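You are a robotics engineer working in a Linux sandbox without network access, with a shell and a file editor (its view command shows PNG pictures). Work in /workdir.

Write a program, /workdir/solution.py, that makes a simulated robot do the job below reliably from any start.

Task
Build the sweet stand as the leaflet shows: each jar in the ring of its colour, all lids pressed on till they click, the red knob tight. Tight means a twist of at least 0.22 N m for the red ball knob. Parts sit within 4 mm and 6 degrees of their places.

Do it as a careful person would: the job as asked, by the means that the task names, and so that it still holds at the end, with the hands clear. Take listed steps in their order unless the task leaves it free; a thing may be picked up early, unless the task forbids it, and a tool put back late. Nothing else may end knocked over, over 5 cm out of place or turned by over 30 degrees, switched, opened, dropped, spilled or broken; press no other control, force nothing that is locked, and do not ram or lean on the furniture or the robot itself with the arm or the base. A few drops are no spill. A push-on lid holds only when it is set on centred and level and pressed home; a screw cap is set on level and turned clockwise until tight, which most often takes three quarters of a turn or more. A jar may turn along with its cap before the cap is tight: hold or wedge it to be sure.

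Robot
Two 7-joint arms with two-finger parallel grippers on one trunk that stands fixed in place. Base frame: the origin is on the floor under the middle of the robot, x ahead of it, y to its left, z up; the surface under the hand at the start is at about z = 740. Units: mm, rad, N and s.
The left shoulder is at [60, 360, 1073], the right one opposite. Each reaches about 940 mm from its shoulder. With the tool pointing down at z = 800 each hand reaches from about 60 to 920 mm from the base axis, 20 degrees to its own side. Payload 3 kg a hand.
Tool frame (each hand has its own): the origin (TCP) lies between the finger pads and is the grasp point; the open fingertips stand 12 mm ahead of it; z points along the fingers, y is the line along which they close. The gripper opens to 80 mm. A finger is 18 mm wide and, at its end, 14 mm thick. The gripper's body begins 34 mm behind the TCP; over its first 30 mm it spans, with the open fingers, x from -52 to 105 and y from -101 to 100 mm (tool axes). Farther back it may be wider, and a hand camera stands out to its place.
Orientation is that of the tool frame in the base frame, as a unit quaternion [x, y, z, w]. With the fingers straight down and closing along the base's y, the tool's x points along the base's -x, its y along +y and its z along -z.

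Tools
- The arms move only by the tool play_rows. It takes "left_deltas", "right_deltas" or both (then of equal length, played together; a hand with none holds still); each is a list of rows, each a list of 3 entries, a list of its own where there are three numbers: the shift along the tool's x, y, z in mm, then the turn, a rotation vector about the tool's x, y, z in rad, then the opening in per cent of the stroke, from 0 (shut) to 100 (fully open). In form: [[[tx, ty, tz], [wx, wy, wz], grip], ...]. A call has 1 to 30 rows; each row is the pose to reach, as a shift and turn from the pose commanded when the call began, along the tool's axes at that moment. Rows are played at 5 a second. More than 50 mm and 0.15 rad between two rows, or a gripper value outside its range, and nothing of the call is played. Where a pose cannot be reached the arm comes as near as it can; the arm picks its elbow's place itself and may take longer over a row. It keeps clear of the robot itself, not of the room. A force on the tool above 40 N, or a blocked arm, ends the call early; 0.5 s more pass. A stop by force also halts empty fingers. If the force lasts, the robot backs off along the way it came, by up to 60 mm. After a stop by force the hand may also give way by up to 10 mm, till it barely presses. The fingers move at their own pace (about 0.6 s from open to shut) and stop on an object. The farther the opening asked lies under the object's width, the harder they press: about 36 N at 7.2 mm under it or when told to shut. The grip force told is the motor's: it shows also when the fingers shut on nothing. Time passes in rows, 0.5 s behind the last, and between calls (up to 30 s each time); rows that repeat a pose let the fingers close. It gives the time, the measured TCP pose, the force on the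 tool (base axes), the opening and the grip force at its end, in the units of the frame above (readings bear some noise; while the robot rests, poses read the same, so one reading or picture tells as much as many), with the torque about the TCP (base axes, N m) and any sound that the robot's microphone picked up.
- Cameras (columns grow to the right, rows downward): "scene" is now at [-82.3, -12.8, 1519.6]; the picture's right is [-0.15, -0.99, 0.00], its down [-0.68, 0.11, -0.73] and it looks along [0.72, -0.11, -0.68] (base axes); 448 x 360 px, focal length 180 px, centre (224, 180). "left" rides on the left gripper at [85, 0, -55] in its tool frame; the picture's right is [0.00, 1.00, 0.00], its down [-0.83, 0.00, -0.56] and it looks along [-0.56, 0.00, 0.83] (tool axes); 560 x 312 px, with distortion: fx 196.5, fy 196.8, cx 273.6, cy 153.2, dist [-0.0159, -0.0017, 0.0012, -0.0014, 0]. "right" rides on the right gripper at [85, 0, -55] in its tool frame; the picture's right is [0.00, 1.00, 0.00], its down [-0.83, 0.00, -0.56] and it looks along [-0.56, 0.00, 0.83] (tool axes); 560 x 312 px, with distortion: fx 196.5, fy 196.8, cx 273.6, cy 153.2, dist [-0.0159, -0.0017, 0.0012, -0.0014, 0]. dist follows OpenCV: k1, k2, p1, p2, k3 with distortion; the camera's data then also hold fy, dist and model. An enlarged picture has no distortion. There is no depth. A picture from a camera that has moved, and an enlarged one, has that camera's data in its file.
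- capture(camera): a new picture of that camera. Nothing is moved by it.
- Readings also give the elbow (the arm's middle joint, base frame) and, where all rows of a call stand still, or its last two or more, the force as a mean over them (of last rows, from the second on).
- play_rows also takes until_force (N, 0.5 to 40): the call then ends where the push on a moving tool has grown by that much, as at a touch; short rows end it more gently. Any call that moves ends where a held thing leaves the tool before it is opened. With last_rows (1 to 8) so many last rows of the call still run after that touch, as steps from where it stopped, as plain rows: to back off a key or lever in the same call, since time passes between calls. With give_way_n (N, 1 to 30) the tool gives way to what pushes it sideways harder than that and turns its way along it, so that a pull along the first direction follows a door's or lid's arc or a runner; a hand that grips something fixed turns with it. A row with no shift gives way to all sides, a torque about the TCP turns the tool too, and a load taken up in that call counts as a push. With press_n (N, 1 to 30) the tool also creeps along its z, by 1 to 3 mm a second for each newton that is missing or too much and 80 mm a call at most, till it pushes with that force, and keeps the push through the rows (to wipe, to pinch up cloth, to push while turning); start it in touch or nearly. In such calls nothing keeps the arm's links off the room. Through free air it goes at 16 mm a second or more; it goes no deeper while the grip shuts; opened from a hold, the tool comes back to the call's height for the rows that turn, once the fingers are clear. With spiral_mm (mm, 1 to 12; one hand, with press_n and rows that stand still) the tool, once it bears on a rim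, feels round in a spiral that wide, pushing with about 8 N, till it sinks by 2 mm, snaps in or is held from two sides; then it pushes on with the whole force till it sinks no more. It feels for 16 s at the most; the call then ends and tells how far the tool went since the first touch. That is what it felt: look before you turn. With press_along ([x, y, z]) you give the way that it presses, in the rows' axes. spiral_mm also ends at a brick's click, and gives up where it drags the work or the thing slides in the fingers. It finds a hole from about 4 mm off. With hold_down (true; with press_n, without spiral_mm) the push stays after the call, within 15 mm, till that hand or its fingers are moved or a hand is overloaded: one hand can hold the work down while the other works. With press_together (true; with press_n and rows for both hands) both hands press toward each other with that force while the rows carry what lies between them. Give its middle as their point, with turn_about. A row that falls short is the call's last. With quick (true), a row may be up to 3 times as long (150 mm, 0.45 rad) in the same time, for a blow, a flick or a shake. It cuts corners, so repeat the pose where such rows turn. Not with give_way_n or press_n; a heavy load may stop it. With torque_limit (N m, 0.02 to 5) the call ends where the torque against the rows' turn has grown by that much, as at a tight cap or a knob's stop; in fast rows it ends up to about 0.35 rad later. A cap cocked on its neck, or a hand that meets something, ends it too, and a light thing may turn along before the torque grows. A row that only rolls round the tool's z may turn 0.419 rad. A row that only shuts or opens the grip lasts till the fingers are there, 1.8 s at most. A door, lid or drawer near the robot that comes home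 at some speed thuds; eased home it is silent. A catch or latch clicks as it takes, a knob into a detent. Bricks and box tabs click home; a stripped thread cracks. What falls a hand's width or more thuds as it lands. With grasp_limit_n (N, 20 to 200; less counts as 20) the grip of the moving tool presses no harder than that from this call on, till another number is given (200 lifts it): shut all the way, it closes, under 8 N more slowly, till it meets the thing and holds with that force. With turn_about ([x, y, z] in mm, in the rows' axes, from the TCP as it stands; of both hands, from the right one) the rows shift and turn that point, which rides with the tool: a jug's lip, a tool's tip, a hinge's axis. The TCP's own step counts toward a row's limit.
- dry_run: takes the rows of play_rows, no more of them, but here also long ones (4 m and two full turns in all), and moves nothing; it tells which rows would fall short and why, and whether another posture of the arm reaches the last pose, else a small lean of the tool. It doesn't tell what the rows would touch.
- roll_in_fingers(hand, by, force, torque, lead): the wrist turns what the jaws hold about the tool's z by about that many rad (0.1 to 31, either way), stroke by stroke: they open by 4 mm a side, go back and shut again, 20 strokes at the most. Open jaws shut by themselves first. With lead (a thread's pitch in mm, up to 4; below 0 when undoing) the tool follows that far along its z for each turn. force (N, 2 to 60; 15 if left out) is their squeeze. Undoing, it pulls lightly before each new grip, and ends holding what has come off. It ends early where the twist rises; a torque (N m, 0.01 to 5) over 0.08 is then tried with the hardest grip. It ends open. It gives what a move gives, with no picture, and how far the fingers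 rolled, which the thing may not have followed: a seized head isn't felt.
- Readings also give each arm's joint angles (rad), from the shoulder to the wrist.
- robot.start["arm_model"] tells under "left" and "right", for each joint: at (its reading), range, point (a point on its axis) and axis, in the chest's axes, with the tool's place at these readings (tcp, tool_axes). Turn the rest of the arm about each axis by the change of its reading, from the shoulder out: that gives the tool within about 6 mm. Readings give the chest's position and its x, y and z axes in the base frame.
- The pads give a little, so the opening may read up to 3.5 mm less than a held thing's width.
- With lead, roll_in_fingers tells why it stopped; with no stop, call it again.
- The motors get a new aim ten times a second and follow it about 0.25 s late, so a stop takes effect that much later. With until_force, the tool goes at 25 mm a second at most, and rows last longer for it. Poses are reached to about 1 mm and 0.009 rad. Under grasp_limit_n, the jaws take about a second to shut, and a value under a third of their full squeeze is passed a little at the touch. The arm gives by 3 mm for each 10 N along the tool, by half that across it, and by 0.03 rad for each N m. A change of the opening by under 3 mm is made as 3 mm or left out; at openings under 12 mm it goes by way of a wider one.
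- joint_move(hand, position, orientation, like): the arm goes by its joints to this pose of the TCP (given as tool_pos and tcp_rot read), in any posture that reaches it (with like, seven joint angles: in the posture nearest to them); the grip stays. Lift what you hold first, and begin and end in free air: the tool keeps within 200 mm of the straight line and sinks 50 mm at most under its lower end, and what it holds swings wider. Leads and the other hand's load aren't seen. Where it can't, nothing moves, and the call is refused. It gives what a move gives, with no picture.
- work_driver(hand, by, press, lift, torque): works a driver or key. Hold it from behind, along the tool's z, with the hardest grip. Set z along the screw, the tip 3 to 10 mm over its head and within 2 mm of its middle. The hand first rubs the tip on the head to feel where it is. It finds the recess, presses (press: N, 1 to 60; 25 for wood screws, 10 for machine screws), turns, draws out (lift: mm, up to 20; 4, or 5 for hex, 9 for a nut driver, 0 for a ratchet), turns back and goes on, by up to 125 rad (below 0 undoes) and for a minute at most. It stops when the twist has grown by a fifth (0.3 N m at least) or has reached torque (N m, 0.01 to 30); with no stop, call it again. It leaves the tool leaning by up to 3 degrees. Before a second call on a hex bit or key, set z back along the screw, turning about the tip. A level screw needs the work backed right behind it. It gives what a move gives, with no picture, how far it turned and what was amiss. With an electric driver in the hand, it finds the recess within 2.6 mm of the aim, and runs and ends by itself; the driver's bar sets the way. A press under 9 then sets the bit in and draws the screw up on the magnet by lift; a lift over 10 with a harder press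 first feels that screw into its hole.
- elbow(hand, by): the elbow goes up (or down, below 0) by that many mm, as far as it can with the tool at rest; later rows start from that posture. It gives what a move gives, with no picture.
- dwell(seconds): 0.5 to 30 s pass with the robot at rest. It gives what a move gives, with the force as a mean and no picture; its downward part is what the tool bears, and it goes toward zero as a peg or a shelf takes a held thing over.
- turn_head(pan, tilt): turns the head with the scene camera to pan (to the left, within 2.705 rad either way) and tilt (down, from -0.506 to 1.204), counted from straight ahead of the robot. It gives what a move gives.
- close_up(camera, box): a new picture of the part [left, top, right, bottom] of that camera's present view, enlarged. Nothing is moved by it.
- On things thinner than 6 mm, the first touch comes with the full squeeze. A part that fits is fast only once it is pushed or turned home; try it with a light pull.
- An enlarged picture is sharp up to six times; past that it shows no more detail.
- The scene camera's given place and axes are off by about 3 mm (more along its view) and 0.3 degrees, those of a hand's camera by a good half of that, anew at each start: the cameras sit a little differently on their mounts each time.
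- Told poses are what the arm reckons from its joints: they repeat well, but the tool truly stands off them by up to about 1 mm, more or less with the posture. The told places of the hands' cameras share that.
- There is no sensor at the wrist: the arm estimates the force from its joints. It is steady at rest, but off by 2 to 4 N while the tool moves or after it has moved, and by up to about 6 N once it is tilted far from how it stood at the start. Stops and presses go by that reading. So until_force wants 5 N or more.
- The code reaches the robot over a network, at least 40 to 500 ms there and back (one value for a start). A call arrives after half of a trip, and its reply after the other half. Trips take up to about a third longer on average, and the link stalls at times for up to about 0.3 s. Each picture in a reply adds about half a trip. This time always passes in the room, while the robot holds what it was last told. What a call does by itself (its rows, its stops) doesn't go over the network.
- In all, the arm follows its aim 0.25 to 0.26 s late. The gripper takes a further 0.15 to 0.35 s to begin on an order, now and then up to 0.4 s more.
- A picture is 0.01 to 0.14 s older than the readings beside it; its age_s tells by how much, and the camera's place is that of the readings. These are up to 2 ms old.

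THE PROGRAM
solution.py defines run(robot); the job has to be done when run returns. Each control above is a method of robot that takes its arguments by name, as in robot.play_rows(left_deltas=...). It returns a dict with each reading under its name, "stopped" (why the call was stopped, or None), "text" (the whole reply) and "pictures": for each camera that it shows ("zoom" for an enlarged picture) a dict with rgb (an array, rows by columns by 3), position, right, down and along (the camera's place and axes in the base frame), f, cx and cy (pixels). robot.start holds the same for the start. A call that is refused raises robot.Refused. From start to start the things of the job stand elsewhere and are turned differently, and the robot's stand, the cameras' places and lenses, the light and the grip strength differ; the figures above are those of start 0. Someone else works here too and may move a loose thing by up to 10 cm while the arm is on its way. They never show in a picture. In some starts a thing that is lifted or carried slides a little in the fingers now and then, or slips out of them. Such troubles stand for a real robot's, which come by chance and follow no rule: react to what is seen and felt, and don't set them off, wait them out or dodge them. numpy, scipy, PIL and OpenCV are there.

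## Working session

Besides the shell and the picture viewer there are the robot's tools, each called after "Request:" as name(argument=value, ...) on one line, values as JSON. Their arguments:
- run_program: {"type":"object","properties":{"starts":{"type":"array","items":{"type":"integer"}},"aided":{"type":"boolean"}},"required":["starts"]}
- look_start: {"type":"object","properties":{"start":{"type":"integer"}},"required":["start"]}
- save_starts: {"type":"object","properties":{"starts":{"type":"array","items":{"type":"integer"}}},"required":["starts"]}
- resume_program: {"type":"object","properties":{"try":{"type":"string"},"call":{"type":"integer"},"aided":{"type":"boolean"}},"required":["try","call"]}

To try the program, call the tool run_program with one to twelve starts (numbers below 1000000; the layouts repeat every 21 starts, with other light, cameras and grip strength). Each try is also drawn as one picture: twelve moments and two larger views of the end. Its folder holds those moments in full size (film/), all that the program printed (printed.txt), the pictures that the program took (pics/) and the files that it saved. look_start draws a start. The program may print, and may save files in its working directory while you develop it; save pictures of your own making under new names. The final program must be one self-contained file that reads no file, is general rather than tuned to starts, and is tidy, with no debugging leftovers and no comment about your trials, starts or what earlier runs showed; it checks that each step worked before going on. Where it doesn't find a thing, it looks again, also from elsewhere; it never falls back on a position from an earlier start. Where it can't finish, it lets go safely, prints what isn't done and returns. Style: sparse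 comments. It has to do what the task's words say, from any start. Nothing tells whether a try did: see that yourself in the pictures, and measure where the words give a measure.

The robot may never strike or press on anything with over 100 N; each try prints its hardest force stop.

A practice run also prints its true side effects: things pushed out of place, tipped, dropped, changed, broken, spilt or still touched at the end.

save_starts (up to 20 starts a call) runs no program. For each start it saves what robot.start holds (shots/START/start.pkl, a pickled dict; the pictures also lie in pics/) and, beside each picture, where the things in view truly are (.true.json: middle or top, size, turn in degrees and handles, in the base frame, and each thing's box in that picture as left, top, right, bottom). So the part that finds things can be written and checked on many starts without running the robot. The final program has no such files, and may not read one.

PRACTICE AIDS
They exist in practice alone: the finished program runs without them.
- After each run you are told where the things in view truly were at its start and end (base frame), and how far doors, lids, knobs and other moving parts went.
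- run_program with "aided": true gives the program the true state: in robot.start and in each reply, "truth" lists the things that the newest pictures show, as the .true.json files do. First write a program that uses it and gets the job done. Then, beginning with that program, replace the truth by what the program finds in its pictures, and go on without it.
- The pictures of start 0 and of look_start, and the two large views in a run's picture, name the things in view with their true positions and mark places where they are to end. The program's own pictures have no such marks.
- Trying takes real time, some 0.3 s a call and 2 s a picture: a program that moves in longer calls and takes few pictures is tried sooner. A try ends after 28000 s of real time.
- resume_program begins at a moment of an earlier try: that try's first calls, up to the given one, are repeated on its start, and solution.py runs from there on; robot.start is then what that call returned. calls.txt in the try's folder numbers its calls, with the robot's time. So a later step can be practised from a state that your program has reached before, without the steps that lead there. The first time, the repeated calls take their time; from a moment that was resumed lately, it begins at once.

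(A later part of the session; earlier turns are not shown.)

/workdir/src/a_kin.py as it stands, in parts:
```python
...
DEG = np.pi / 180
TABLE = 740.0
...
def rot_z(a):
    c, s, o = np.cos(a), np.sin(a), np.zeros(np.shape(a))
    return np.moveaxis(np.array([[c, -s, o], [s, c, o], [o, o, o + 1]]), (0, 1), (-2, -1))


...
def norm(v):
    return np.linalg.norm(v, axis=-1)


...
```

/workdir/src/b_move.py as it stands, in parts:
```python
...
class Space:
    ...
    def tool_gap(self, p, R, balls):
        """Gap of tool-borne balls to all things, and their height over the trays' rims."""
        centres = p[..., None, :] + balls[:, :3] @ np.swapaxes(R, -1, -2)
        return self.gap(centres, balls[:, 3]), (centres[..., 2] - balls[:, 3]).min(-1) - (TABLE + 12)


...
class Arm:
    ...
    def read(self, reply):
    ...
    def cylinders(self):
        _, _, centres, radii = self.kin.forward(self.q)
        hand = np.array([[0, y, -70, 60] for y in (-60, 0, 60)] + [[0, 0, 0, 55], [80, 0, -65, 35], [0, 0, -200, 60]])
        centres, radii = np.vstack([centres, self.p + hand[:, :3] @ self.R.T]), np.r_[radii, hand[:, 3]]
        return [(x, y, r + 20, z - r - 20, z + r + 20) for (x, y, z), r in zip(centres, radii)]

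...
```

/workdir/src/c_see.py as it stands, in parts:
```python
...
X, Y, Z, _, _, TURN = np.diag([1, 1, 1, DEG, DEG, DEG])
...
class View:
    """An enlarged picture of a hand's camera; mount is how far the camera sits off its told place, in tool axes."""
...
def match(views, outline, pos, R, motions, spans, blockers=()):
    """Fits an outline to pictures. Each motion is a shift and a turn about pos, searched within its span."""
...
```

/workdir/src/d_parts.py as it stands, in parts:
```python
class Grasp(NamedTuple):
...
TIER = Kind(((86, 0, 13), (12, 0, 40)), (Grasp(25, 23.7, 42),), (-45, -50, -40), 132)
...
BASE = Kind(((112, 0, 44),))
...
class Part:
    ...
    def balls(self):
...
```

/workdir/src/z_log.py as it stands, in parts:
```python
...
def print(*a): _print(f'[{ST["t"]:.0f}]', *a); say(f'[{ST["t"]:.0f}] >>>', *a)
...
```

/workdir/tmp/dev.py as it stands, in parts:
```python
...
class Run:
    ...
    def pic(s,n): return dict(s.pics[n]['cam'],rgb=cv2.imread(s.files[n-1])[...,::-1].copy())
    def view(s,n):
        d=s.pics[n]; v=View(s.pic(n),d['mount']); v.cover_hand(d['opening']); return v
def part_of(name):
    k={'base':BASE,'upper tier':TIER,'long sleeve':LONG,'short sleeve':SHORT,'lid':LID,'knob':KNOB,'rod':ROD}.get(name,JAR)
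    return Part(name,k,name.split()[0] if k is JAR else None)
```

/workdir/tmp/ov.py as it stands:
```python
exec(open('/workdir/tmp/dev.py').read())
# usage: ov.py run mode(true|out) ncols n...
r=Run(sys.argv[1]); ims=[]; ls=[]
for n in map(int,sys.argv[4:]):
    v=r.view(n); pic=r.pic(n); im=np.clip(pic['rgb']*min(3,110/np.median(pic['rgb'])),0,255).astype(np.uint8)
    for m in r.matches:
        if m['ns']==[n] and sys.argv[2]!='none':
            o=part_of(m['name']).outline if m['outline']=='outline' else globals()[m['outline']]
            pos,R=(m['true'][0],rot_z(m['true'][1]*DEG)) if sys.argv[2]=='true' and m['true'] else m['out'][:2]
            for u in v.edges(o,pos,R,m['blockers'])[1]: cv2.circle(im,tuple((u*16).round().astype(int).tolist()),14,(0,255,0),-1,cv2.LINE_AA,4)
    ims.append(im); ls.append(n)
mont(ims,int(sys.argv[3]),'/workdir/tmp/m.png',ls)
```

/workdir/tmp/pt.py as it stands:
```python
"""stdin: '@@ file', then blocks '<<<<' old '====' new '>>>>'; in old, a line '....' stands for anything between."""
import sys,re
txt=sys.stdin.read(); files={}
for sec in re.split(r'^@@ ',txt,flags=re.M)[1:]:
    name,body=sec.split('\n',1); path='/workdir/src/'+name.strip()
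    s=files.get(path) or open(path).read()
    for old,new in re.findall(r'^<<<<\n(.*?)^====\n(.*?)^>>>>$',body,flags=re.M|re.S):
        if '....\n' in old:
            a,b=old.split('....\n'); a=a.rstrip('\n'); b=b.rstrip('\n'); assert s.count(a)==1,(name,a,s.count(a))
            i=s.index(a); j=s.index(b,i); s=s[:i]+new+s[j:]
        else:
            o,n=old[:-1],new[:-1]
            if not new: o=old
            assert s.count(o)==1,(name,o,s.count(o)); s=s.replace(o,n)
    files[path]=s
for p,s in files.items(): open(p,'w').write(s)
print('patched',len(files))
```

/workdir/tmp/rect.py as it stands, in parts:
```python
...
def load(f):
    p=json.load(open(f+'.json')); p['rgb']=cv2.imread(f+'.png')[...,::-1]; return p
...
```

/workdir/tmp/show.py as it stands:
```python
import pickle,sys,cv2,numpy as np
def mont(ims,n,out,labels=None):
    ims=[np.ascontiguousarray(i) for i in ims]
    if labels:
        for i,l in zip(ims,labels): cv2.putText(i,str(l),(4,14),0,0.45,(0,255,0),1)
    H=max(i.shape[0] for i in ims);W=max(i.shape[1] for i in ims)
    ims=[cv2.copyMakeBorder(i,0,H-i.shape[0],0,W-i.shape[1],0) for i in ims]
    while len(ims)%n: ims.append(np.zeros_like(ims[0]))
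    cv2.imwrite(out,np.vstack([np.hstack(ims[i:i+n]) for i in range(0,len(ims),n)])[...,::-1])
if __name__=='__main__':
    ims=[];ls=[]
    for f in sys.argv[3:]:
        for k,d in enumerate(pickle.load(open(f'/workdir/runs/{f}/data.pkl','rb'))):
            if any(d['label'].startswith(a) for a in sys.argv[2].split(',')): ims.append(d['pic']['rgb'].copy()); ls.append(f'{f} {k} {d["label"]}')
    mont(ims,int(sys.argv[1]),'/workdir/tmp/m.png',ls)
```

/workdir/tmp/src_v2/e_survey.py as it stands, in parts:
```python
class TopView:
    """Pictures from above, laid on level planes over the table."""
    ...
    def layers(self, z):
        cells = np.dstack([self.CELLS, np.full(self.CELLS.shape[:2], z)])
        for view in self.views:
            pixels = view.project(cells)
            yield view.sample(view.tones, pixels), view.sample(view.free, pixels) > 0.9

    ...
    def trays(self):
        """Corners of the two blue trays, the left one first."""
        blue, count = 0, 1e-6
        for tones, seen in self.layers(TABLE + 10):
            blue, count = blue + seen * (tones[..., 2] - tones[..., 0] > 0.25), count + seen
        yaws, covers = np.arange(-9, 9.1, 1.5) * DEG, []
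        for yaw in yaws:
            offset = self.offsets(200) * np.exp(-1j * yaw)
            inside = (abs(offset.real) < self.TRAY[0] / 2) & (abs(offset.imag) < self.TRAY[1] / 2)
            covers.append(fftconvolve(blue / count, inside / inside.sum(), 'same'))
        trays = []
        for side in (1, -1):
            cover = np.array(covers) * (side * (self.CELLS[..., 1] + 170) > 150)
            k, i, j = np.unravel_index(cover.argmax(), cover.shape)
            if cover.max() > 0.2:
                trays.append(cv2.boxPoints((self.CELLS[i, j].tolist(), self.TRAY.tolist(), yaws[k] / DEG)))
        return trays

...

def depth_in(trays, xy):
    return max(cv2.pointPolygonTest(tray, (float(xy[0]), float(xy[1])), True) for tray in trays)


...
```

```bash
cd /workdir && python3 tmp/flt.py 019_start6 | cut -c1-200 | head -24; grep -n -B8 -A3 "lid slipped" runs/019_start6/log.txt | cut -c1-200; python3 tmp/flt.py 019_start8 | cut -c1-200 | head -40
```

```text
== 019_start6
  [36] survey [] cpu 9.2
    #12 locate blue jar share 0.73 moved [-1.3  0.6  0. ] tilt 0.0 err [-0.4 -2.5  0. ] prior [ 0.8 -3.1  0. ]
    #13 locate blue jar share 0.65 moved [-0.3 -0.4  0. ] tilt 0.0 err [-0.7 -2.9  0. ] prior [-0.4 -2.5  0. ]
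    #17 locate green jar share 0.74 moved [1.5 1.7 0. ] tilt 0.0 err [ 0.1 -2.6  0. ] prior [-1.4 -4.3  0. ]
    #18 locate green jar share 0.70 moved [ 0.3 -0.6  0. ] tilt 0.0 err [ 0.5 -3.1  0. ] prior [ 0.1 -2.6  0. ]
    #20 locate base share 0.45 moved [ 1.3 -1.2  0. ] tilt 0.0 err [ 1.1 -3.1  0. ] prior [-0.2 -1.9  0. ] yaw 0.2
    #23 locate orange jar share 0.76 moved [-0.3 -0.4  0. ] tilt 0.0 err [ 0.3 -2.4  0. ] prior [ 0.6 -2.   0. ]
    #28 locate yellow jar share 0.78 moved [-0.3 -0.4  0. ] tilt 0.0 err [ 0.5 -2.4  0. ] prior [ 0.8 -2.   0. ]
    #29 check_hold yellow jar share 0.81 moved [-0.3 -0.2 -1.1] tilt 0.0 err [-0.9 -2.3 -0.7] prior [-0.5 -2.1  0.4] | try 0 [0.81]
    #29 locate base share 0.81 moved [ 0.3 -1.9  0. ] tilt 0.0 err [ 0.5 -2.9  0. ] prior [ 0.2 -1.   0. ] yaw 0.1
    #30 locate base share 0.61 moved [ 0.  -0.4  0. ] tilt 0.0 err [ 0.5 -3.3  0. ] prior [ 0.5 -2.9  0. ] yaw 0.0
    #31 locate yellow jar share 0.73 moved [-0.3 -0.1  0. ] tilt 0.0 err [-0.7 -2.4 -0. ] prior [-0.4 -2.3 -0. ]
    #32 locate red jar share 0.76 moved [0.6 1.7 0. ] tilt 0.0 err [ 0.1 -2.4  0. ] prior [-0.6 -4.1  0. ]
    #33 locate red jar share 0.70 moved [-0.6 -0.4  0. ] tilt 0.0 err [-0.6 -2.9  0. ] prior [ 0.1 -2.4  0. ]
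    #34 check_hold red jar share 0.60 moved [ 0.2  0.  -1.5] tilt 0.4 err [-2.  -2.1 -0.2] prior [-2.2 -2.1  1.3] | try 0 [0.6, 0.67, 0.55, 0.28, 0.22, 0.37, 0.39, 0.2, 0.2, 0.17]
    #42 locate lid share 0.56 moved [-0.3 -0.4  0. ] tilt 0.0 err [-1.7 -2.6  0. ] prior [-1.4 -2.2  0. ]
    ! 323.4 ['stopped (right hand): the held thing left the tool; the commanded pose is now the measured one'] [836.8, -281.1, 926.8] 0.0 ['come_over', 'travel', 'swing', 'jump', 'call']
[323] >>> setback: the lid slipped out
    ! 324.7 ['heard: thud'] [837.3, -282.1, 927.2] 12.1 ['free_hands', 'jaws', 'stay', 'play', 'call']
[325] >>> ['heard: thud']
  [367] survey ['lid'] cpu 4.3
  [378] search ('lid', array([ 819. , -244.6,  780. ]), np.float64(0.0)) cpu 1.9
    #65 check_hold lid share 0.89 moved [ 0.2  0.1 -0.9] tilt 0.3 err [-0.3 -2.1 -1.2] prior [-0.5 -2.2 -0.3] | try 0 [0.89]
110-    #40 locate blue jar share 0.80 moved [0.1 0.4 0. ] tilt 0.0 err [-0.7 -1.3 -0. ] prior [-0.8 -1.7 -0. ]
111-  [290] sink 838 5.2 force [-0.2  1.8  2.7] cpu 0.0
112-    ! 291.7 ['heard: snap'] [811.9, -150.7, 870.5] 14.3 ['g', 'close_jar', 'stay', 'play', 'call']
113-  [296] close_jar blue jar DONE cpu 7.0
114-  [296] plan ('right', 'lid', [747.0, -393.0, 744.0], [20.5, 0, 0, 45, 0]) cpu 1.3
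115-    #41 locate lid share 0.93 moved [1.9 0.1 0. ] tilt 0.0 err [-1.4 -2.2  0. ] prior [-3.3 -2.2  0. ]
116-    #42 locate lid share 0.56 moved [-0.3 -0.4  0. ] tilt 0.0 err [-1.7 -2.6  0. ] prior [-1.4 -2.2  0. ]
117-    ! 323.4 ['stopped (right hand): the held thing left the tool; the commanded pose is now the measured one'] [836.8, -281.1, 926.8] 0.0 ['come_over', 'travel', 'swing', 'jump', 'call']
118:[323] >>> setback: the lid slipped out
119-    ! 324.7 ['heard: thud'] [837.3, -282.1, 927.2] 12.1 ['free_hands', 'jaws', 'stay', 'play', 'call']
120-[325] >>> ['heard: thud']
121-  [367] survey ['lid'] cpu 4.3
== 019_start8
  [35] survey [] cpu 9.2
    #14 check_hold blue jar share 0.70 moved [-0.  -0.1  0.4] tilt 0.8 err [ 1.  -0.8  1.4] prior [ 1.  -0.7  1. ] truetilt 1 | try 1 [0.54, 0.7, 0.42, 0.26]
    #19 check_hold green jar share 0.78 moved [-0.2 -0.5  0.1] tilt 0.0 err [ 0.1 -2.4 -0. ] prior [ 0.3 -1.8 -0.1] | try 0 [0.78]
    #19 locate base share 0.83 moved [-0.6 -0.4  0. ] tilt 0.0 err [ 0.8 -2.3  0. ] prior [ 1.4 -1.8  0. ] yaw 0.4
    #20 locate base share 0.54 moved [-0.2  0.1  0. ] tilt 0.0 err [ 0.6 -2.2  0. ] prior [ 0.8 -2.3  0. ] yaw 0.1
    #21 locate green jar share 0.82 moved [0.7 0.1 0. ] tilt 0.0 err [-0.2 -2.3 -0. ] prior [-0.8 -2.4 -0. ]
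  [208] plan ('left', 'red jar', [798.0, 143.0, 744.0], [45, 0, 0, -120, -35]) cpu 1.1
    #33 locate red jar share 0.22 moved [0.6 1.2 0. ] tilt 0.0 err [-42.1 -28.7   0. ] prior [-42.8 -29.8   0. ]
[216] >>> setback: the red jar is not where it was
    #34 refine short sleeve share 0.48 moved [ 0.6 -0.6  0. ] tilt 0.0 err [ 0.6 -1.6  0. ] prior [ 0. -1.  0.]
    #34 refine red jar share 0.54 moved [2.2 0.2 0. ] tilt 0.0 err [ 0.2 -1.8  0. ] prior [-2. -2.  0.]
  [248] survey [] cpu 4.5
  [266] plan ('left', 'red jar', [840.0, 174.0, 744.0], [45, 10, 10, -5, -35]) cpu 6.0
    #44 locate red jar share 0.54 moved [-0.1 -0.3  0. ] tilt 0.0 err [-1.   0.1  0. ] prior [-0.8  0.4  0. ]
  [524] plan ('left', 'long sleeve', [894.0, 218.0, 744.0], [113, 20, 20, -10, -35]) cpu 6.0
    #72 locate long sleeve share 0.59 moved [-1.4  0.6  0. ] tilt 0.0 err [-2.7  0.1  0. ] prior [-1.4 -0.5  0. ]
    #73 locate long sleeve share 0.38 moved [-2.7  0.4  0. ] tilt 0.0 err [-5.4  0.5  0. ] prior [-2.7  0.1  0. ]
[537] >>> setback: the long sleeve is not where it was
    #74 refine short sleeve share 0.44 moved [-0.9 -0.4  0. ] tilt 0.0 err [-0.9  0.6  0. ] prior [0. 1. 0.]
  [572] survey [] cpu 5.2
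  [587] plan ('left', 'long sleeve', [892.0, 218.0, 744.0], [113, 20, 20, -10, -35]) cpu 5.8
    #84 locate long sleeve share 0.63 moved [0.1 0.1 0. ] tilt 0.0 err [-2.6  0.2  0. ] prior [-2.7  0.1  0. ]
    #85 locate long sleeve share 0.47 moved [-1.7  0.1  0. ] tilt 0.0 err [-4.2  0.3  0. ] prior [-2.6  0.2  0. ]
    #86 check_hold long sleeve share 0.53 moved [ 0.2 -0.1 -0.9] tilt 0.4 err [-2.7  2.1 -0.5] prior [-2.8  2.2  0.3] | try 0 [0.53, 0.37, 0.23, 0.22, 0.2]
  [745] plan ('left', 'short sleeve', [885.0, 130.0, 744.0], [37, 30, 30, -20, -35]) cpu 5.8
    #100 locate short sleeve share 0.26 moved [-3.1  0.4  0. ] tilt 0.0 err [-5.3  0.9  0. ] prior [-2.2  0.5  0. ]
[758] >>> setback: the short sleeve is not where it was
    #101 refine short sleeve share 0.44 moved [-1.  -0.4  0. ] tilt 0.0 err [-1.   0.6  0. ] prior [0. 1. 0.]
  [792] survey [] cpu 4.1
  [811] plan ('left', 'short sleeve', [885.0, 130.0, 744.0], [37, 30, 30, -20, -35]) cpu 6.0
    #111 locate short sleeve share 0.24 moved [-3.2  0.4  0. ] tilt 0.0 err [-5.1  0.9  0. ] prior [-2.   0.4  0. ]
[824] >>> setback: the short sleeve is not where it was
    #112 refine short sleeve share 0.48 moved [-0.6 -1.1  0. ] tilt 0.0 err [-0.6 -0.1  0. ] prior [0. 1. 0.]
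  [860] survey [] cpu 3.7
  [878] plan ('left', 'short sleeve', [885.0, 129.0, 744.0], [37, 30, 30, -20, -35]) cpu 8.6
    #121 locate short sleeve share 0.59 moved [-1.7  0.6  0. ] tilt 0.0 err [-2.3  0.5  0. ] prior [-0.6 -0.1  0. ]
    #122 locate short sleeve share 0.40 moved [-2.2  1.7  0. ] tilt 0.0 err [-4.5  2.2  0. ] prior [-2.3  0.5  0. ]
    #123 locate short sleeve share 0.39 moved [-0.5  0.2  0. ] tilt 0.0 err [-5.   2.4  0. ] prior [-4.5  2.2  0. ]
    #124 check_hold short sleeve share 0.67 moved [-0.1  0.1  1.8] tilt 0.0 err [-4.9  3.9 -1.3] prior [-4.8  3.9 -3. ] truetilt 1 | try 1 [0.44, 0.67, 0.39, 0.36, 0.28, 0.25, 0.32, 0.17]
```

```bash
cd /workdir && cat > tmp/bias.py <<'E'
exec(open('/workdir/tmp/dev.py').read())
for n in sys.argv[1:]:
    r=Run(n)
    for side in ('left','right'):
        A,b,rows=[],[],[]
        for m in r.matches:
            d=r.pics[m['ns'][0]]
            if m['by']=='locate' and m['true'] and d['side']==side and m['out'][2]>.35 and m['out'][3] and m['true'][2]<3:
                e=(m['out'][0]-m['true'][0])[:2]
                if norm(e)>9: continue
                yaw=np.arctan2(-d['R'][0,1],d['R'][1,1]); Rz=rot_z(yaw)[:2,:2]
                A.append(np.c_[np.eye(2),Rz]); b.append(e); rows.append(Rz.T@e)
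        if len(A)<3: continue
        A=np.vstack(A); b=np.concatenate(b); x=np.linalg.solve(A.T@A+.3*np.eye(4),A.T@b)
        mo=[d['mount'] for d in r.pics.values() if d['side']==side][-1]
        sh=[m['out'][2] for m in r.log if m['k']=='match' and m['by']=='mount_from'][side=='right']
        print(n,side,len(rows),'mount',mo,round(sh,2),'base',x[:2],'hand',x[2:],'res',np.std(A@x-b).round(2))
E
export OPENBLAS_NUM_THREADS=1; python3 tmp/bias.py 018_start{0,2,4,7} 019_start{0,1,3,5,6,8}
```

```text
018_start0 left 4 mount [-0.1  -1.16 -0.34] 0.92 base [0.38 0.16] hand [-0.3  0.3] res 0.27
018_start0 right 53 mount [-0.53 -0.71 -1.4 ] 0.9 base [ 0.34 -0.31] hand [ 0.15 -0.03] res 0.45
018_start2 left 4 mount [2.46 1.21 0.44] 0.81 base [ 0.16 -1.  ] hand [-1.07  0.58] res 0.36
018_start2 right 79 mount [ 0.77  1.51 -0.74] 0.94 base [-0.23 -0.16] hand [-0.04  0.02] res 0.4
018_start4 left 8 mount [-0.49  0.34 -0.49] 0.94 base [-0.05  0.09] hand [-0.4  -0.22] res 0.38
018_start4 right 77 mount [-2.23 -0.97  3.38] 0.91 base [ 0.26 -0.43] hand [0.04 0.25] res 0.42
018_start7 right 78 mount [ 0.39 -0.8  -2.09] 0.93 base [-0.36  0.05] hand [-0.16  0.22] res 0.41
019_start0 left 6 mount [-0.1  -1.16 -0.34] 0.93 base [0.52 0.27] hand [-0.28  0.1 ] res 0.37
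019_start0 right 79 mount [-0.57 -0.7  -1.39] 0.9 base [ 0.45 -0.38] hand [-0.02  0.1 ] res 0.45
019_start1 left 4 mount [-3.44 -0.92  4.  ] 0.81 base [-0.73  0.36] hand [-0.72  0.04] res 0.43
019_start1 right 82 mount [-1.43  0.18  2.4 ] 0.96 base [ 0.03 -1.13] hand [-0.21  0.14] res 0.4
019_start3 left 6 mount [ 1.9  -2.24 -0.94] 0.79 base [-1.07 -0.13] hand [-0.89 -0.12] res 0.21
019_start3 right 80 mount [ 0.24 -0.78 -2.28] 0.94 base [ 0.36 -0.24] hand [-0.21 -0.12] res 0.41
019_start5 left 8 mount [-1.75  1.16  0.84] 0.9 base [-0.13 -0.48] hand [-0.87  0.11] res 0.15
019_start5 right 66 mount [ 0.87 -0.18 -2.8 ] 0.88 base [-0.37  0.29] hand [-0.31  0.17] res 0.37
019_start6 left 4 mount [-1.28  0.82  1.09] 1.0 base [ 0.81 -0.47] hand [ 0.64 -0.43] res 0.4
019_start6 right 80 mount [ 1.14 -0.08 -1.26] 0.88 base [-0.21 -1.9 ] hand [-0.32 -0.  ] res 0.61
019_start8 left 12 mount [ 1.    0.34 -0.44] 0.85 base [-1.1   0.04] hand [-1.93  0.16] res 1.13
019_start8 right 56 mount [ 0.12 -0.77  0.09] 0.96 base [ 0.55 -1.51] hand [0.24 0.1 ] res 0.42
```

```bash
cd /workdir && export OPENBLAS_NUM_THREADS=1; python3 tmp/ov.py 019_start8 true 2 1 73 100 122; grep -n "#4[3-6] \|#7[23] " runs/019_start8/log.txt | cut -c1-170
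```

```text
63:    #43 locate red jar share 0.68 moved [-1.   2.1  0. ] tilt 0.0 err [-0.8  0.4  0. ] prior [ 0.2 -1.8  0. ]
64:    #44 locate red jar share 0.54 moved [-0.1 -0.3  0. ] tilt 0.0 err [-1.   0.1  0. ] prior [-0.8  0.4  0. ]
66:    #45 check_hold red jar share 0.65 moved [ 0.3 -0.2 -1.2] tilt 0.5 err [-1.4  0.4 -1.1] prior [-1.7  0.6  0.1]
67:    #45 check_hold red jar share 0.70 moved [ 1.2 -0.7  1.6] tilt 0.6 err [-0.5 -0.2 -2.3] prior [-1.7  0.6 -3.9]
68:    #45 check_hold red jar share 0.38 moved [ 2.5 -1.7  2.7] tilt 1.3 err [ 0.8 -1.1 -5.2] prior [-1.7  0.6 -7.9]
69:    #45 check_hold red jar share 0.39 moved [ 1.5 -1.   2. ] tilt 1.1 err [-0.2 -0.5 -9.9] prior [ -1.7   0.6 -11.9]
70:    #45 check_hold red jar share 0.36 moved [ 1.3 -0.9  0.8] tilt 0.7 err [ -0.4  -0.3 -15.1] prior [ -1.7   0.6 -15.9]
71:    #45 check_hold red jar share 0.42 moved [ 1.  -0.7 -0.6] tilt 1.3 err [ -0.7  -0.1 -20.5] prior [ -1.7   0.6 -19.9]
72:    #45 check_hold red jar share 0.41 moved [ 0.7 -0.4  1. ] tilt 1.0 err [ -1.    0.1 -22.9] prior [ -1.7   0.6 -23.9]
73:    #45 check_hold red jar share 0.24 moved [ 1.4 -1.   0.6] tilt 1.0 err [ -0.3  -0.4 -27.3] prior [ -1.7   0.6 -27.9]
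74:    #45 check_hold red jar share 0.21 moved [ 0.7 -0.5  0.6] tilt 0.4 err [ -0.9   0.  -31.3] prior [ -1.7   0.6 -31.9]
75:    #45 check_hold red jar share 0.23 moved [ 0.6 -0.4  0.5] tilt 0.5 err [ -1.1   0.2 -35.3] prior [ -1.7   0.6 -35.9]
78:    #46 locate red jar share 0.82 moved [ 1.2 -1.2  0. ] tilt 0.0 err [ 0.8 -1.3  0. ] prior [-0.4 -0.1  0. ]
147:    #72 locate long sleeve share 0.59 moved [-1.4  0.6  0. ] tilt 0.0 err [-2.7  0.1  0. ] prior [-1.4 -0.5  0. ]
148:    #73 locate long sleeve share 0.38 moved [-2.7  0.4  0. ] tilt 0.0 err [-5.4  0.5  0. ] prior [-2.7  0.1  0. ]
```

View /workdir/tmp/m.png

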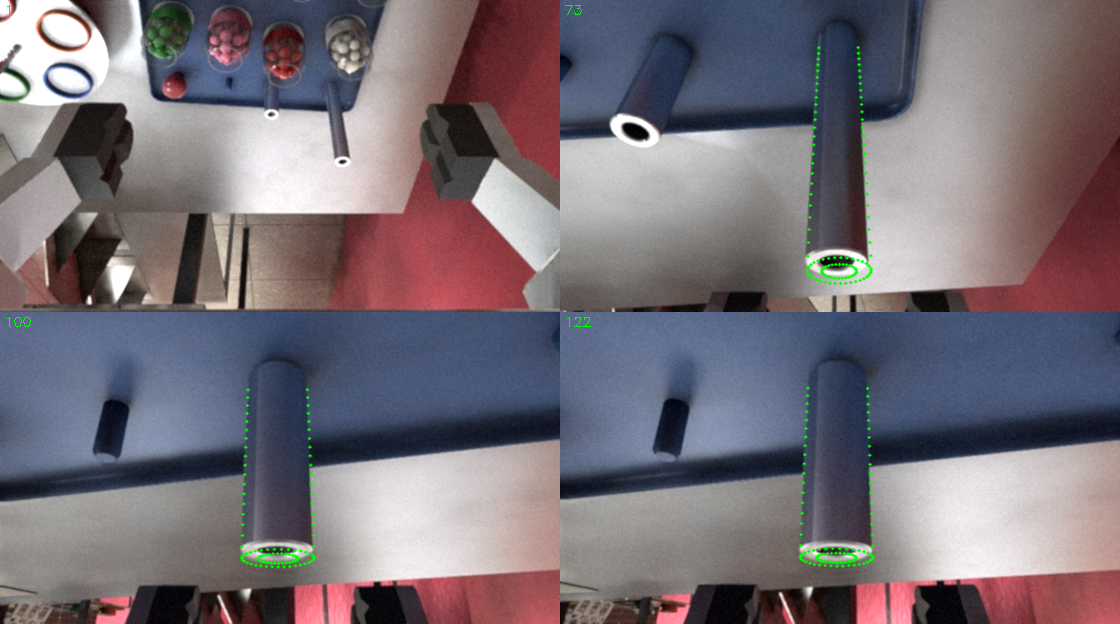

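```bash
cd /workdir && cat > tmp/rep3.py <<'E'
exec(open('/workdir/tmp/dev.py').read())
from collections import defaultdict
V={'xy':None,'z2':2,'z3':3}
S=defaultdict(list)
for n in sys.argv[1:]:
    r=Run(n); rows=[]
    for m in r.matches:
        d=r.pics[m['ns'][0]]
        if m['by']=='locate' and m['true'] and m['out'][3] and m['true'][2]<3 and norm((m['pos']-m['true'][0])[:2])<9:
            v=r.view(m['ns'][0]); o=part_of(m['name']).outline; out={}
            for k,z in V.items():
                mo,sp=list(m['motions']),list(m['spans'])
                if z: mo.append(Z); sp.append(z)
                f=match([v],o,m['pos'],m['R'],mo,sp,m['blockers']); out[k]=(f.pos-m['true'][0],f.share)
            rows.append((m,d['side'],out))
    for m,side,out in rows:
        b=np.median([o['xy'][0] for _,s,o in rows if s=='right'],0)*(side=='right')
        key=('jar' if 'jar' in m['name'] else m['name'])+(' on' if m['pos'][2]>760 else '')
        for k in V: S[key,k].append([*(out[k][0]-b),out[k][1]])
        if max(norm((out[k][0]-b)[:2]) for k in V)>2.3: print(n,m['ns'],m['name'],side,[(np.round(out[k][0]-b,1).tolist(),round(out[k][1],2)) for k in V])
for (key,k),a in sorted(S.items()):
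    a=np.array(a); e=norm(a[:,:2]); print(f'{key:16}{k} n {len(a)} rms {np.sqrt((e**2).mean()):.2f} max {e.max():.1f} z {a[:,2].mean():.1f} {a[:,2].std():.1f} share {np.median(a[:,3]):.2f} {a[:,3].min():.2f}')
E
export OPENBLAS_NUM_THREADS=1; time python3 tmp/rep3.py 018_start{2,4,7} 019_start{0,1,3,5,6,8}
```

```text
019_start1 [78] short sleeve left [([-2.4, 0.8, 0.0], 0.78), ([-1.7, 0.6, -0.5], 0.94), ([-1.4, 0.5, -0.8], 0.95)]
019_start8 [72] long sleeve left [([-2.7, 0.1, 0.0], 0.59), ([-2.5, 0.0, -0.3], 0.6), ([-2.2, -0.1, -0.5], 0.62)]
019_start8 [73] long sleeve left [([-5.4, 0.5, 0.0], 0.38), ([-3.9, 0.1, -0.9], 0.48), ([-3.1, -0.1, -1.3], 0.54)]
019_start8 [84] long sleeve left [([-2.6, 0.2, 0.0], 0.63), ([-2.3, 0.2, -0.2], 0.66), ([-2.0, 0.1, -0.5], 0.69)]
019_start8 [85] long sleeve left [([-4.2, 0.3, 0.0], 0.47), ([-3.1, 0.0, -0.6], 0.53), ([-2.6, -0.1, -0.9], 0.58)]
019_start8 [100] short sleeve left [([-5.3, 0.9, 0.0], 0.26), ([-3.2, 0.5, -0.9], 0.43), ([-2.0, 0.3, -1.3], 0.44)]
019_start8 [111] short sleeve left [([-5.1, 0.9, 0.0], 0.24), ([-2.4, 0.5, -1.1], 0.46), ([-1.8, 0.3, -1.3], 0.51)]
019_start8 [121] short sleeve left [([-2.3, 0.5, 0.0], 0.59), ([-1.9, 0.4, -0.3], 0.6), ([-1.4, 0.2, -0.6], 0.62)]
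019_start8 [122] short sleeve left [([-4.5, 2.2, 0.0], 0.4), ([-2.4, 0.5, -0.8], 0.43), ([-1.8, 0.3, -1.0], 0.47)]
019_start8 [123] short sleeve left [([-5.0, 2.4, 0.0], 0.39), ([-5.5, 1.1, -0.3], 0.49), ([-5.1, 1.1, -0.4], 0.44)]
base            xy n 90 rms 0.72 max 1.8 z 0.0 0.0 share 0.77 0.45
base            z2 n 90 rms 0.63 max 1.4 z -0.2 0.4 share 0.79 0.55
base            z3 n 90 rms 0.63 max 1.6 z -0.2 0.5 share 0.78 0.55
jar             xy n 159 rms 0.67 max 2.1 z 0.0 0.0 share 0.81 0.54
jar             z2 n 159 rms 0.62 max 2.0 z -0.1 0.3 share 0.83 0.59
jar             z3 n 159 rms 0.60 max 1.9 z -0.2 0.5 share 0.84 0.64
jar on          xy n 188 rms 0.59 max 1.7 z -0.0 0.0 share 0.74 0.47
jar on          z2 n 188 rms 0.58 max 1.6 z -0.0 0.1 share 0.75 0.45
jar on          z3 n 188 rms 0.58 max 1.6 z -0.1 0.2 share 0.76 0.45
lid             xy n 68 rms 0.62 max 1.5 z 0.0 0.0 share 0.90 0.44
lid             z2 n 68 rms 0.55 max 1.1 z -0.0 0.4 share 0.91 0.74
lid             z3 n 68 rms 0.55 max 1.1 z -0.0 0.5 share 0.91 0.75
long sleeve     xy n 47 rms 1.50 max 5.4 z 0.0 0.0 share 0.85 0.38
long sleeve     z2 n 47 rms 1.22 max 3.9 z -0.2 0.3 share 0.86 0.48
long sleeve     z3 n 47 rms 1.09 max 3.1 z -0.3 0.3 share 0.87 0.54
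long sleeve on  xy n 9 rms 0.69 max 0.9 z 0.0 0.0 share 0.64 0.52
long sleeve on  z2 n 9 rms 0.69 max 0.9 z -0.0 0.0 share 0.65 0.52
long sleeve on  z3 n 9 rms 0.69 max 0.9 z -0.0 0.1 share 0.65 0.54
rod             xy n 37 rms 0.63 max 1.1 z 0.0 0.0 share 0.80 0.59
rod             z2 n 37 rms 0.62 max 1.1 z 0.0 0.1 share 0.80 0.59
rod             z3 n 37 rms 0.61 max 1.1 z 0.1 0.1 share 0.80 0.59
short sleeve    xy n 37 rms 2.13 max 5.5 z 0.0 0.0 share 0.85 0.24
short sleeve    z2 n 37 rms 1.61 max 5.6 z -0.2 0.3 share 0.87 0.43
short sleeve    z3 n 37 rms 1.40 max 5.2 z -0.3 0.4 share 0.88 0.44
short sleeve on xy n 25 rms 0.66 max 1.5 z 0.0 0.0 share 0.81 0.64
short sleeve on z2 n 25 rms 0.61 max 1.3 z -0.0 0.1 share 0.84 0.64
short sleeve on z3 n 25 rms 0.58 max 1.1 z -0.1 0.2 share 0.84 0.64
upper tier      xy n 18 rms 0.64 max 1.1 z 0.0 0.0 share 0.79 0.57
upper tier      z2 n 18 rms 0.61 max 1.1 z -0.6 0.3 share 0.81 0.72
upper tier      z3 n 18 rms 0.60 max 1.1 z -0.8 0.4 share 0.81 0.70
upper tier on   xy n 55 rms 0.76 max 1.6 z 0.0 0.0 share 0.71 0.46
upper tier on   z2 n 55 rms 0.79 max 1.5 z -0.3 0.2 share 0.73 0.52
upper tier on   z3 n 55 rms 0.81 max 1.6 z -0.4 0.3 share 0.73 0.49
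real	3m49.502s
user	3m18.478s
sys	0m30.141s
```

```bash
cd /workdir && cat > tmp/slides.py <<'E'
import pickle,glob,numpy as np,sys
for f in sorted(glob.glob('/workdir/runs/0[12]*/log.pkl')):
    if len(sys.argv)>1 and not any(a in f for a in sys.argv[1:]): continue
    L=pickle.load(open(f,'rb')); seen=set(); out=[]; pics={d['n']:d for d in L if d['k']=='pic'}
    for m in L:
        if m['k']=='match' and m['by']=='check_hold' and m['ns'][0] not in seen:
            seen.add(m['ns'][0])
            if m['ns'][0]-1 in seen and 0: continue
            ms=[x for x in L if x['k']=='match' and x['by']=='check_hold' and x['ns']==m['ns']]
            z=m['true'][0][2] if m['true'] else max(ms,key=lambda x:x['out'][2])['out'][0][2]
            if m['pos'][2]-z>3: out.append(f"#{m['ns'][0]} {m['name']} {m['pos'][2]-z:.1f}{'' if m['true'] else '?'}")
    print(f.split('/')[-2],len(seen),out)
E
python3 tmp/slides.py; export OPENBLAS_NUM_THREADS=1; python3 tmp/ov.py 019_start0 true 2 101 105; cp tmp/m.png tmp/m1.png; python3 tmp/ov.py 019_start6 none 2 42 52 53 54;  python3 -c "
import cv2,numpy as np;cv2.imwrite('/workdir/tmp/m.png',np.vstack([cv2.imread('/workdir/tmp/m1.png'),cv2.imread('/workdir/tmp/m.png')]))"
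```

```text
011_start0 24 ['#84 upper tier 10.9', '#85 upper tier 9.1']
012_start0 4 []
012_start1 55 ['#101 knob 12.0?']
012_start2 54 ['#116 knob 12.0?']
012_start4 47 ['#48 red jar 3.1', '#53 lid 4.9', '#118 knob 12.0?', '#122 knob 7.9?', '#149 lid 4.3?']
012_start7 45 ['#59 lid 4.9?', '#107 pink jar 5.9', '#117 lid 4.7?']
012_start9 51 []
016_start0 0 []
016_start2 0 []
016_start4 0 []
016_start7 0 []
017_start0 23 []
018_start0 37 ['#34 red jar 4.4', '#95 short sleeve 16.5', '#96 short sleeve 16.4', '#97 short sleeve 16.2', '#98 short sleeve 16.9', '#99 short sleeve 17.3', '#100 short sleeve 17.3', '#101 short sleeve 17.3']
018_start2 43 ['#45 red jar 7.0']
018_start4 50 ['#14 blue jar 4.9', '#100 purple jar 7.3', '#101 purple jar 6.9', '#108 white jar 5.9']
018_start7 42 ['#47 lid 4.7?', '#55 lid 7.5?']
019_start0 44 []
019_start1 49 []
019_start3 44 []
019_start5 48 ['#54 lid 6.4']
019_start6 41 []
019_start8 29 ['#14 blue jar 5.0']
```

View /workdir/tmp/m.png

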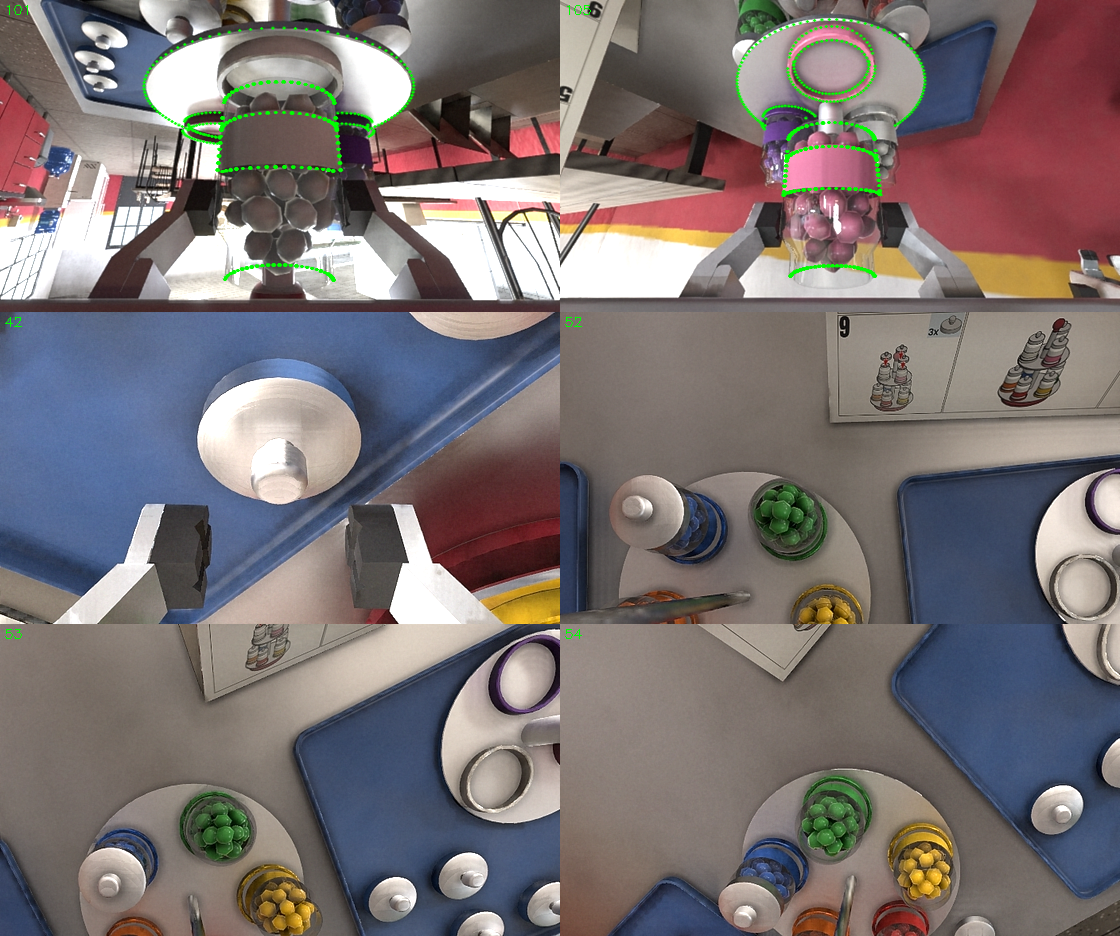

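```bash
cd /workdir && python3 tmp/pt.py <<'E'
@@ d_parts.py
<<<<
(Grasp(45, 53, 67), Grasp(69, 41, 56))
====
(Grasp(69, 41, 56),)
>>>>
<<<<
(Grasp(16, 32, 50),)
====
(Grasp(16, 32, 50), Grasp(21, 32, 50))
>>>>
<<<<
        motions, spans = ([X, Y, TURN], (span, span, 4)) if self.kind in (BASE, TIER) else ([X, Y], (span, span))
        return match(views, self.outline, self.pos, self.R, motions, spans, blockers)
====
        n = 4 if self.kind in (BASE, TIER) else 3
        fit = match(views, self.outline, self.pos, self.R, [X, Y, Z, TURN][:n], (span, span, 3, 4)[:n], blockers)
        return fit._replace(pos=np.r_[fit.pos[:2], self.pos[2]])
>>>>
@@ b_move.py
<<<<
class Space:
....
    def gap(self
====
class Tray(NamedTuple):
    middle: np.ndarray
    yaw: float

    def depth(self, points):
        """How far inside the rim these points lie."""
        return (TRAY_SIZE / 2 - abs((points[..., :2] - self.middle) @ rot_z(self.yaw)[:2, :2])).min(-1)


def floor_at(points, trays):
    return TABLE + 4 * np.any([tray.depth(points) > 0 for tray in trays], 0)


class Space:
    """What the arms keep clear of: upright cylinders, the table and trays, the wall on the left and the leaflet."""

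    def __init__(self, cylinders, trays):
        self.cylinders, self.trays = cylinders, trays
        self.leaflet_x = trays[1].middle[0] + 180 if trays else 860

>>>>
<<<<
        """Gap of tool-borne balls to all things, and their height over the trays' rims."""
        centres = p[..., None, :] + balls[:, :3] @ np.swapaxes(R, -1, -2)
        return self.gap(centres, balls[:, 3]), (centres[..., 2] - balls[:, 3]).min(-1) - (TABLE + 12)
====
        """Gap of tool-borne balls to all things, and their height over table and trays."""
        centres, radii = p[..., None, :] + balls[:, :3] @ np.swapaxes(R, -1, -2), balls[:, 3]
        floor = TABLE + 0 * radii
        for tray in self.trays:
            depth = tray.depth(centres)
            floor = np.maximum(floor, TABLE + np.where(abs(depth - 3) < radii + 7, 12, 4 * (depth > 0)))
        return self.gap(centres, radii), (centres[..., 2] - radii - floor).min(-1)
>>>>
<<<<
(gap > 3.5) & (floor > 0)
====
(gap > 3.5) & (floor > 0.5)
>>>>
<<<<
np.minimum(gap, floor + 5)
====
np.minimum(gap, floor)
>>>>
@@ a_kin.py
<<<<
WALL_Y = 505.0
====
WALL_Y = 505.0
TRAY_SIZE = np.array([317.0, 308.0])
>>>>
@@ e_survey.py
<<<<
    TRAY = np.array([317.0, 308.0])
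====
>>>>
<<<<
        """Corners of the two blue trays, the left one first."""
====
        """The two blue trays, the left one first; none unless both are seen."""
>>>>
<<<<
            inside = (abs(offset.real) < self.TRAY[0] / 2) & (abs(offset.imag) < self.TRAY[1] / 2)
====
            inside = (abs(offset.real) < TRAY_SIZE[0] / 2) & (abs(offset.imag) < TRAY_SIZE[1] / 2)
>>>>
<<<<
                trays.append(cv2.boxPoints((self.CELLS[i, j].tolist(), self.TRAY.tolist(), yaws[k] / DEG)))
        return trays
====
                trays.append(Tray(self.CELLS[i, j], yaws[k]))
        return trays if len(trays) == 2 else []
>>>>
@@ f_job.py
<<<<
        self.trays, self.obstacles, self.leaflet_x = [], {}, 860.0
====
        self.trays, self.obstacles = [], {}
>>>>
<<<<
other.cylinders(), self.leaflet_x)
====
other.cylinders(), self.trays)
>>>>
<<<<
            self.trays = self.trays if len(self.trays) == 2 else top.trays()
            if len(self.trays) < 2:
                continue
            self.leaflet_x = self.trays[1][:, 0].max() + 15
====
            self.trays = self.trays or top.trays()
            if not self.trays:
                continue
>>>>
<<<<
        hull = [cv2.convexHull(np.vstack(self.trays))]
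....
        chosen = []
====
        left, right = self.trays
        between = Tray((left.middle + right.middle) / 2, 0.0)
        others = np.array(self.cylinders(part) + [*self.obstacles.values()])
        spots = []
        for xy in TopView.CELLS[::10, ::10].reshape(-1, 2):
            depths = np.array([tray.depth(xy) for tray in (left, right, between)])
            room = min(*abs(depths[:2]) + 10, depths.max() + 10, *norm(others[:, :2] - xy) - others[:, 2])
            if room > part.radius + 22:
                spots.append((norm(xy - (600, -40)) - 3 * min(room - part.radius, 60), np.r_[xy, floor_at(xy, self.trays)]))
>>>>
E
python3 - <<'E'
s=open('/workdir/src/e_survey.py').read(); i=s.index('\n\ndef depth_in'); open('/workdir/src/e_survey.py','w').write(s[:i])
E
tail -3 src/e_survey.py; export OPENBLAS_NUM_THREADS=1; cat > tmp/t8.py <<'E'
exec(open('/workdir/tmp/dev.py').read())
ims=[]
for n in sys.argv[1:]:
    r=Run(n); ks=[k for k,d in r.pics.items() if 'survey' in d['by']][:9]
    top=TopView([View(r.pic(k),r.pics[k]['mount']) for k in ks]); T=top.trays(); print(n,T)
    L=list(top.layers(748)); w=[s*np.exp(-norm(top.CELLS-v.eye[:2])/40) for (t,s),v in zip(L,top.views)]
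    im=np.exp(sum(t*x[...,None] for (t,s),x in zip(L,w))/(sum(w)[...,None]+1e-12))-15; im=np.clip(im*120/np.median(im[60:220]),0,255).astype(np.uint8)
    for t in T: im[abs(t.depth(top.CELLS))<1]=(255,0,0)
    ims.append(np.ascontiguousarray(im[::-1,::-1]))
mont(ims,2,'/workdir/tmp/m.png',sys.argv[1:])
E
python3 tmp/t8.py 019_start{0,1,3,5,6,8}
```

```text
patched 5
        merit = [sum(view.agreement(*edges[1:]).sum() for view in self.views
                     for edges in [view.edges(part.outline, pos, R, ())] if len(edges[0])) for R in turns]
        return match(self.views, part.outline, pos, turns[np.argmax(merit)], [X, Y, TURN], (4, 4, 4))
019_start0 [Tray(middle=array([714., 142.]), yaw=np.float64(0.0)), Tray(middle=array([ 694., -456.]), yaw=np.float64(0.0))]
019_start1 [Tray(middle=array([716., 104.]), yaw=np.float64(-0.05235987755982989)), Tray(middle=array([ 716., -502.]), yaw=np.float64(0.0))]
019_start3 [Tray(middle=array([724., 114.]), yaw=np.float64(-0.05235987755982989)), Tray(middle=array([ 716., -502.]), yaw=np.float64(0.026179938779914945))]
019_start5 [Tray(middle=array([718., 148.]), yaw=np.float64(0.0)), Tray(middle=array([ 696., -456.]), yaw=np.float64(0.026179938779914945))]
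019_start6 [Tray(middle=array([720., 116.]), yaw=np.float64(0.0)), Tray(middle=array([ 718., -510.]), yaw=np.float64(0.10471975511965978))]
019_start8 [Tray(middle=array([774., 114.]), yaw=np.float64(-0.10471975511965978)), Tray(middle=array([ 772., -504.]), yaw=np.float64(0.07853981633974483))]
```

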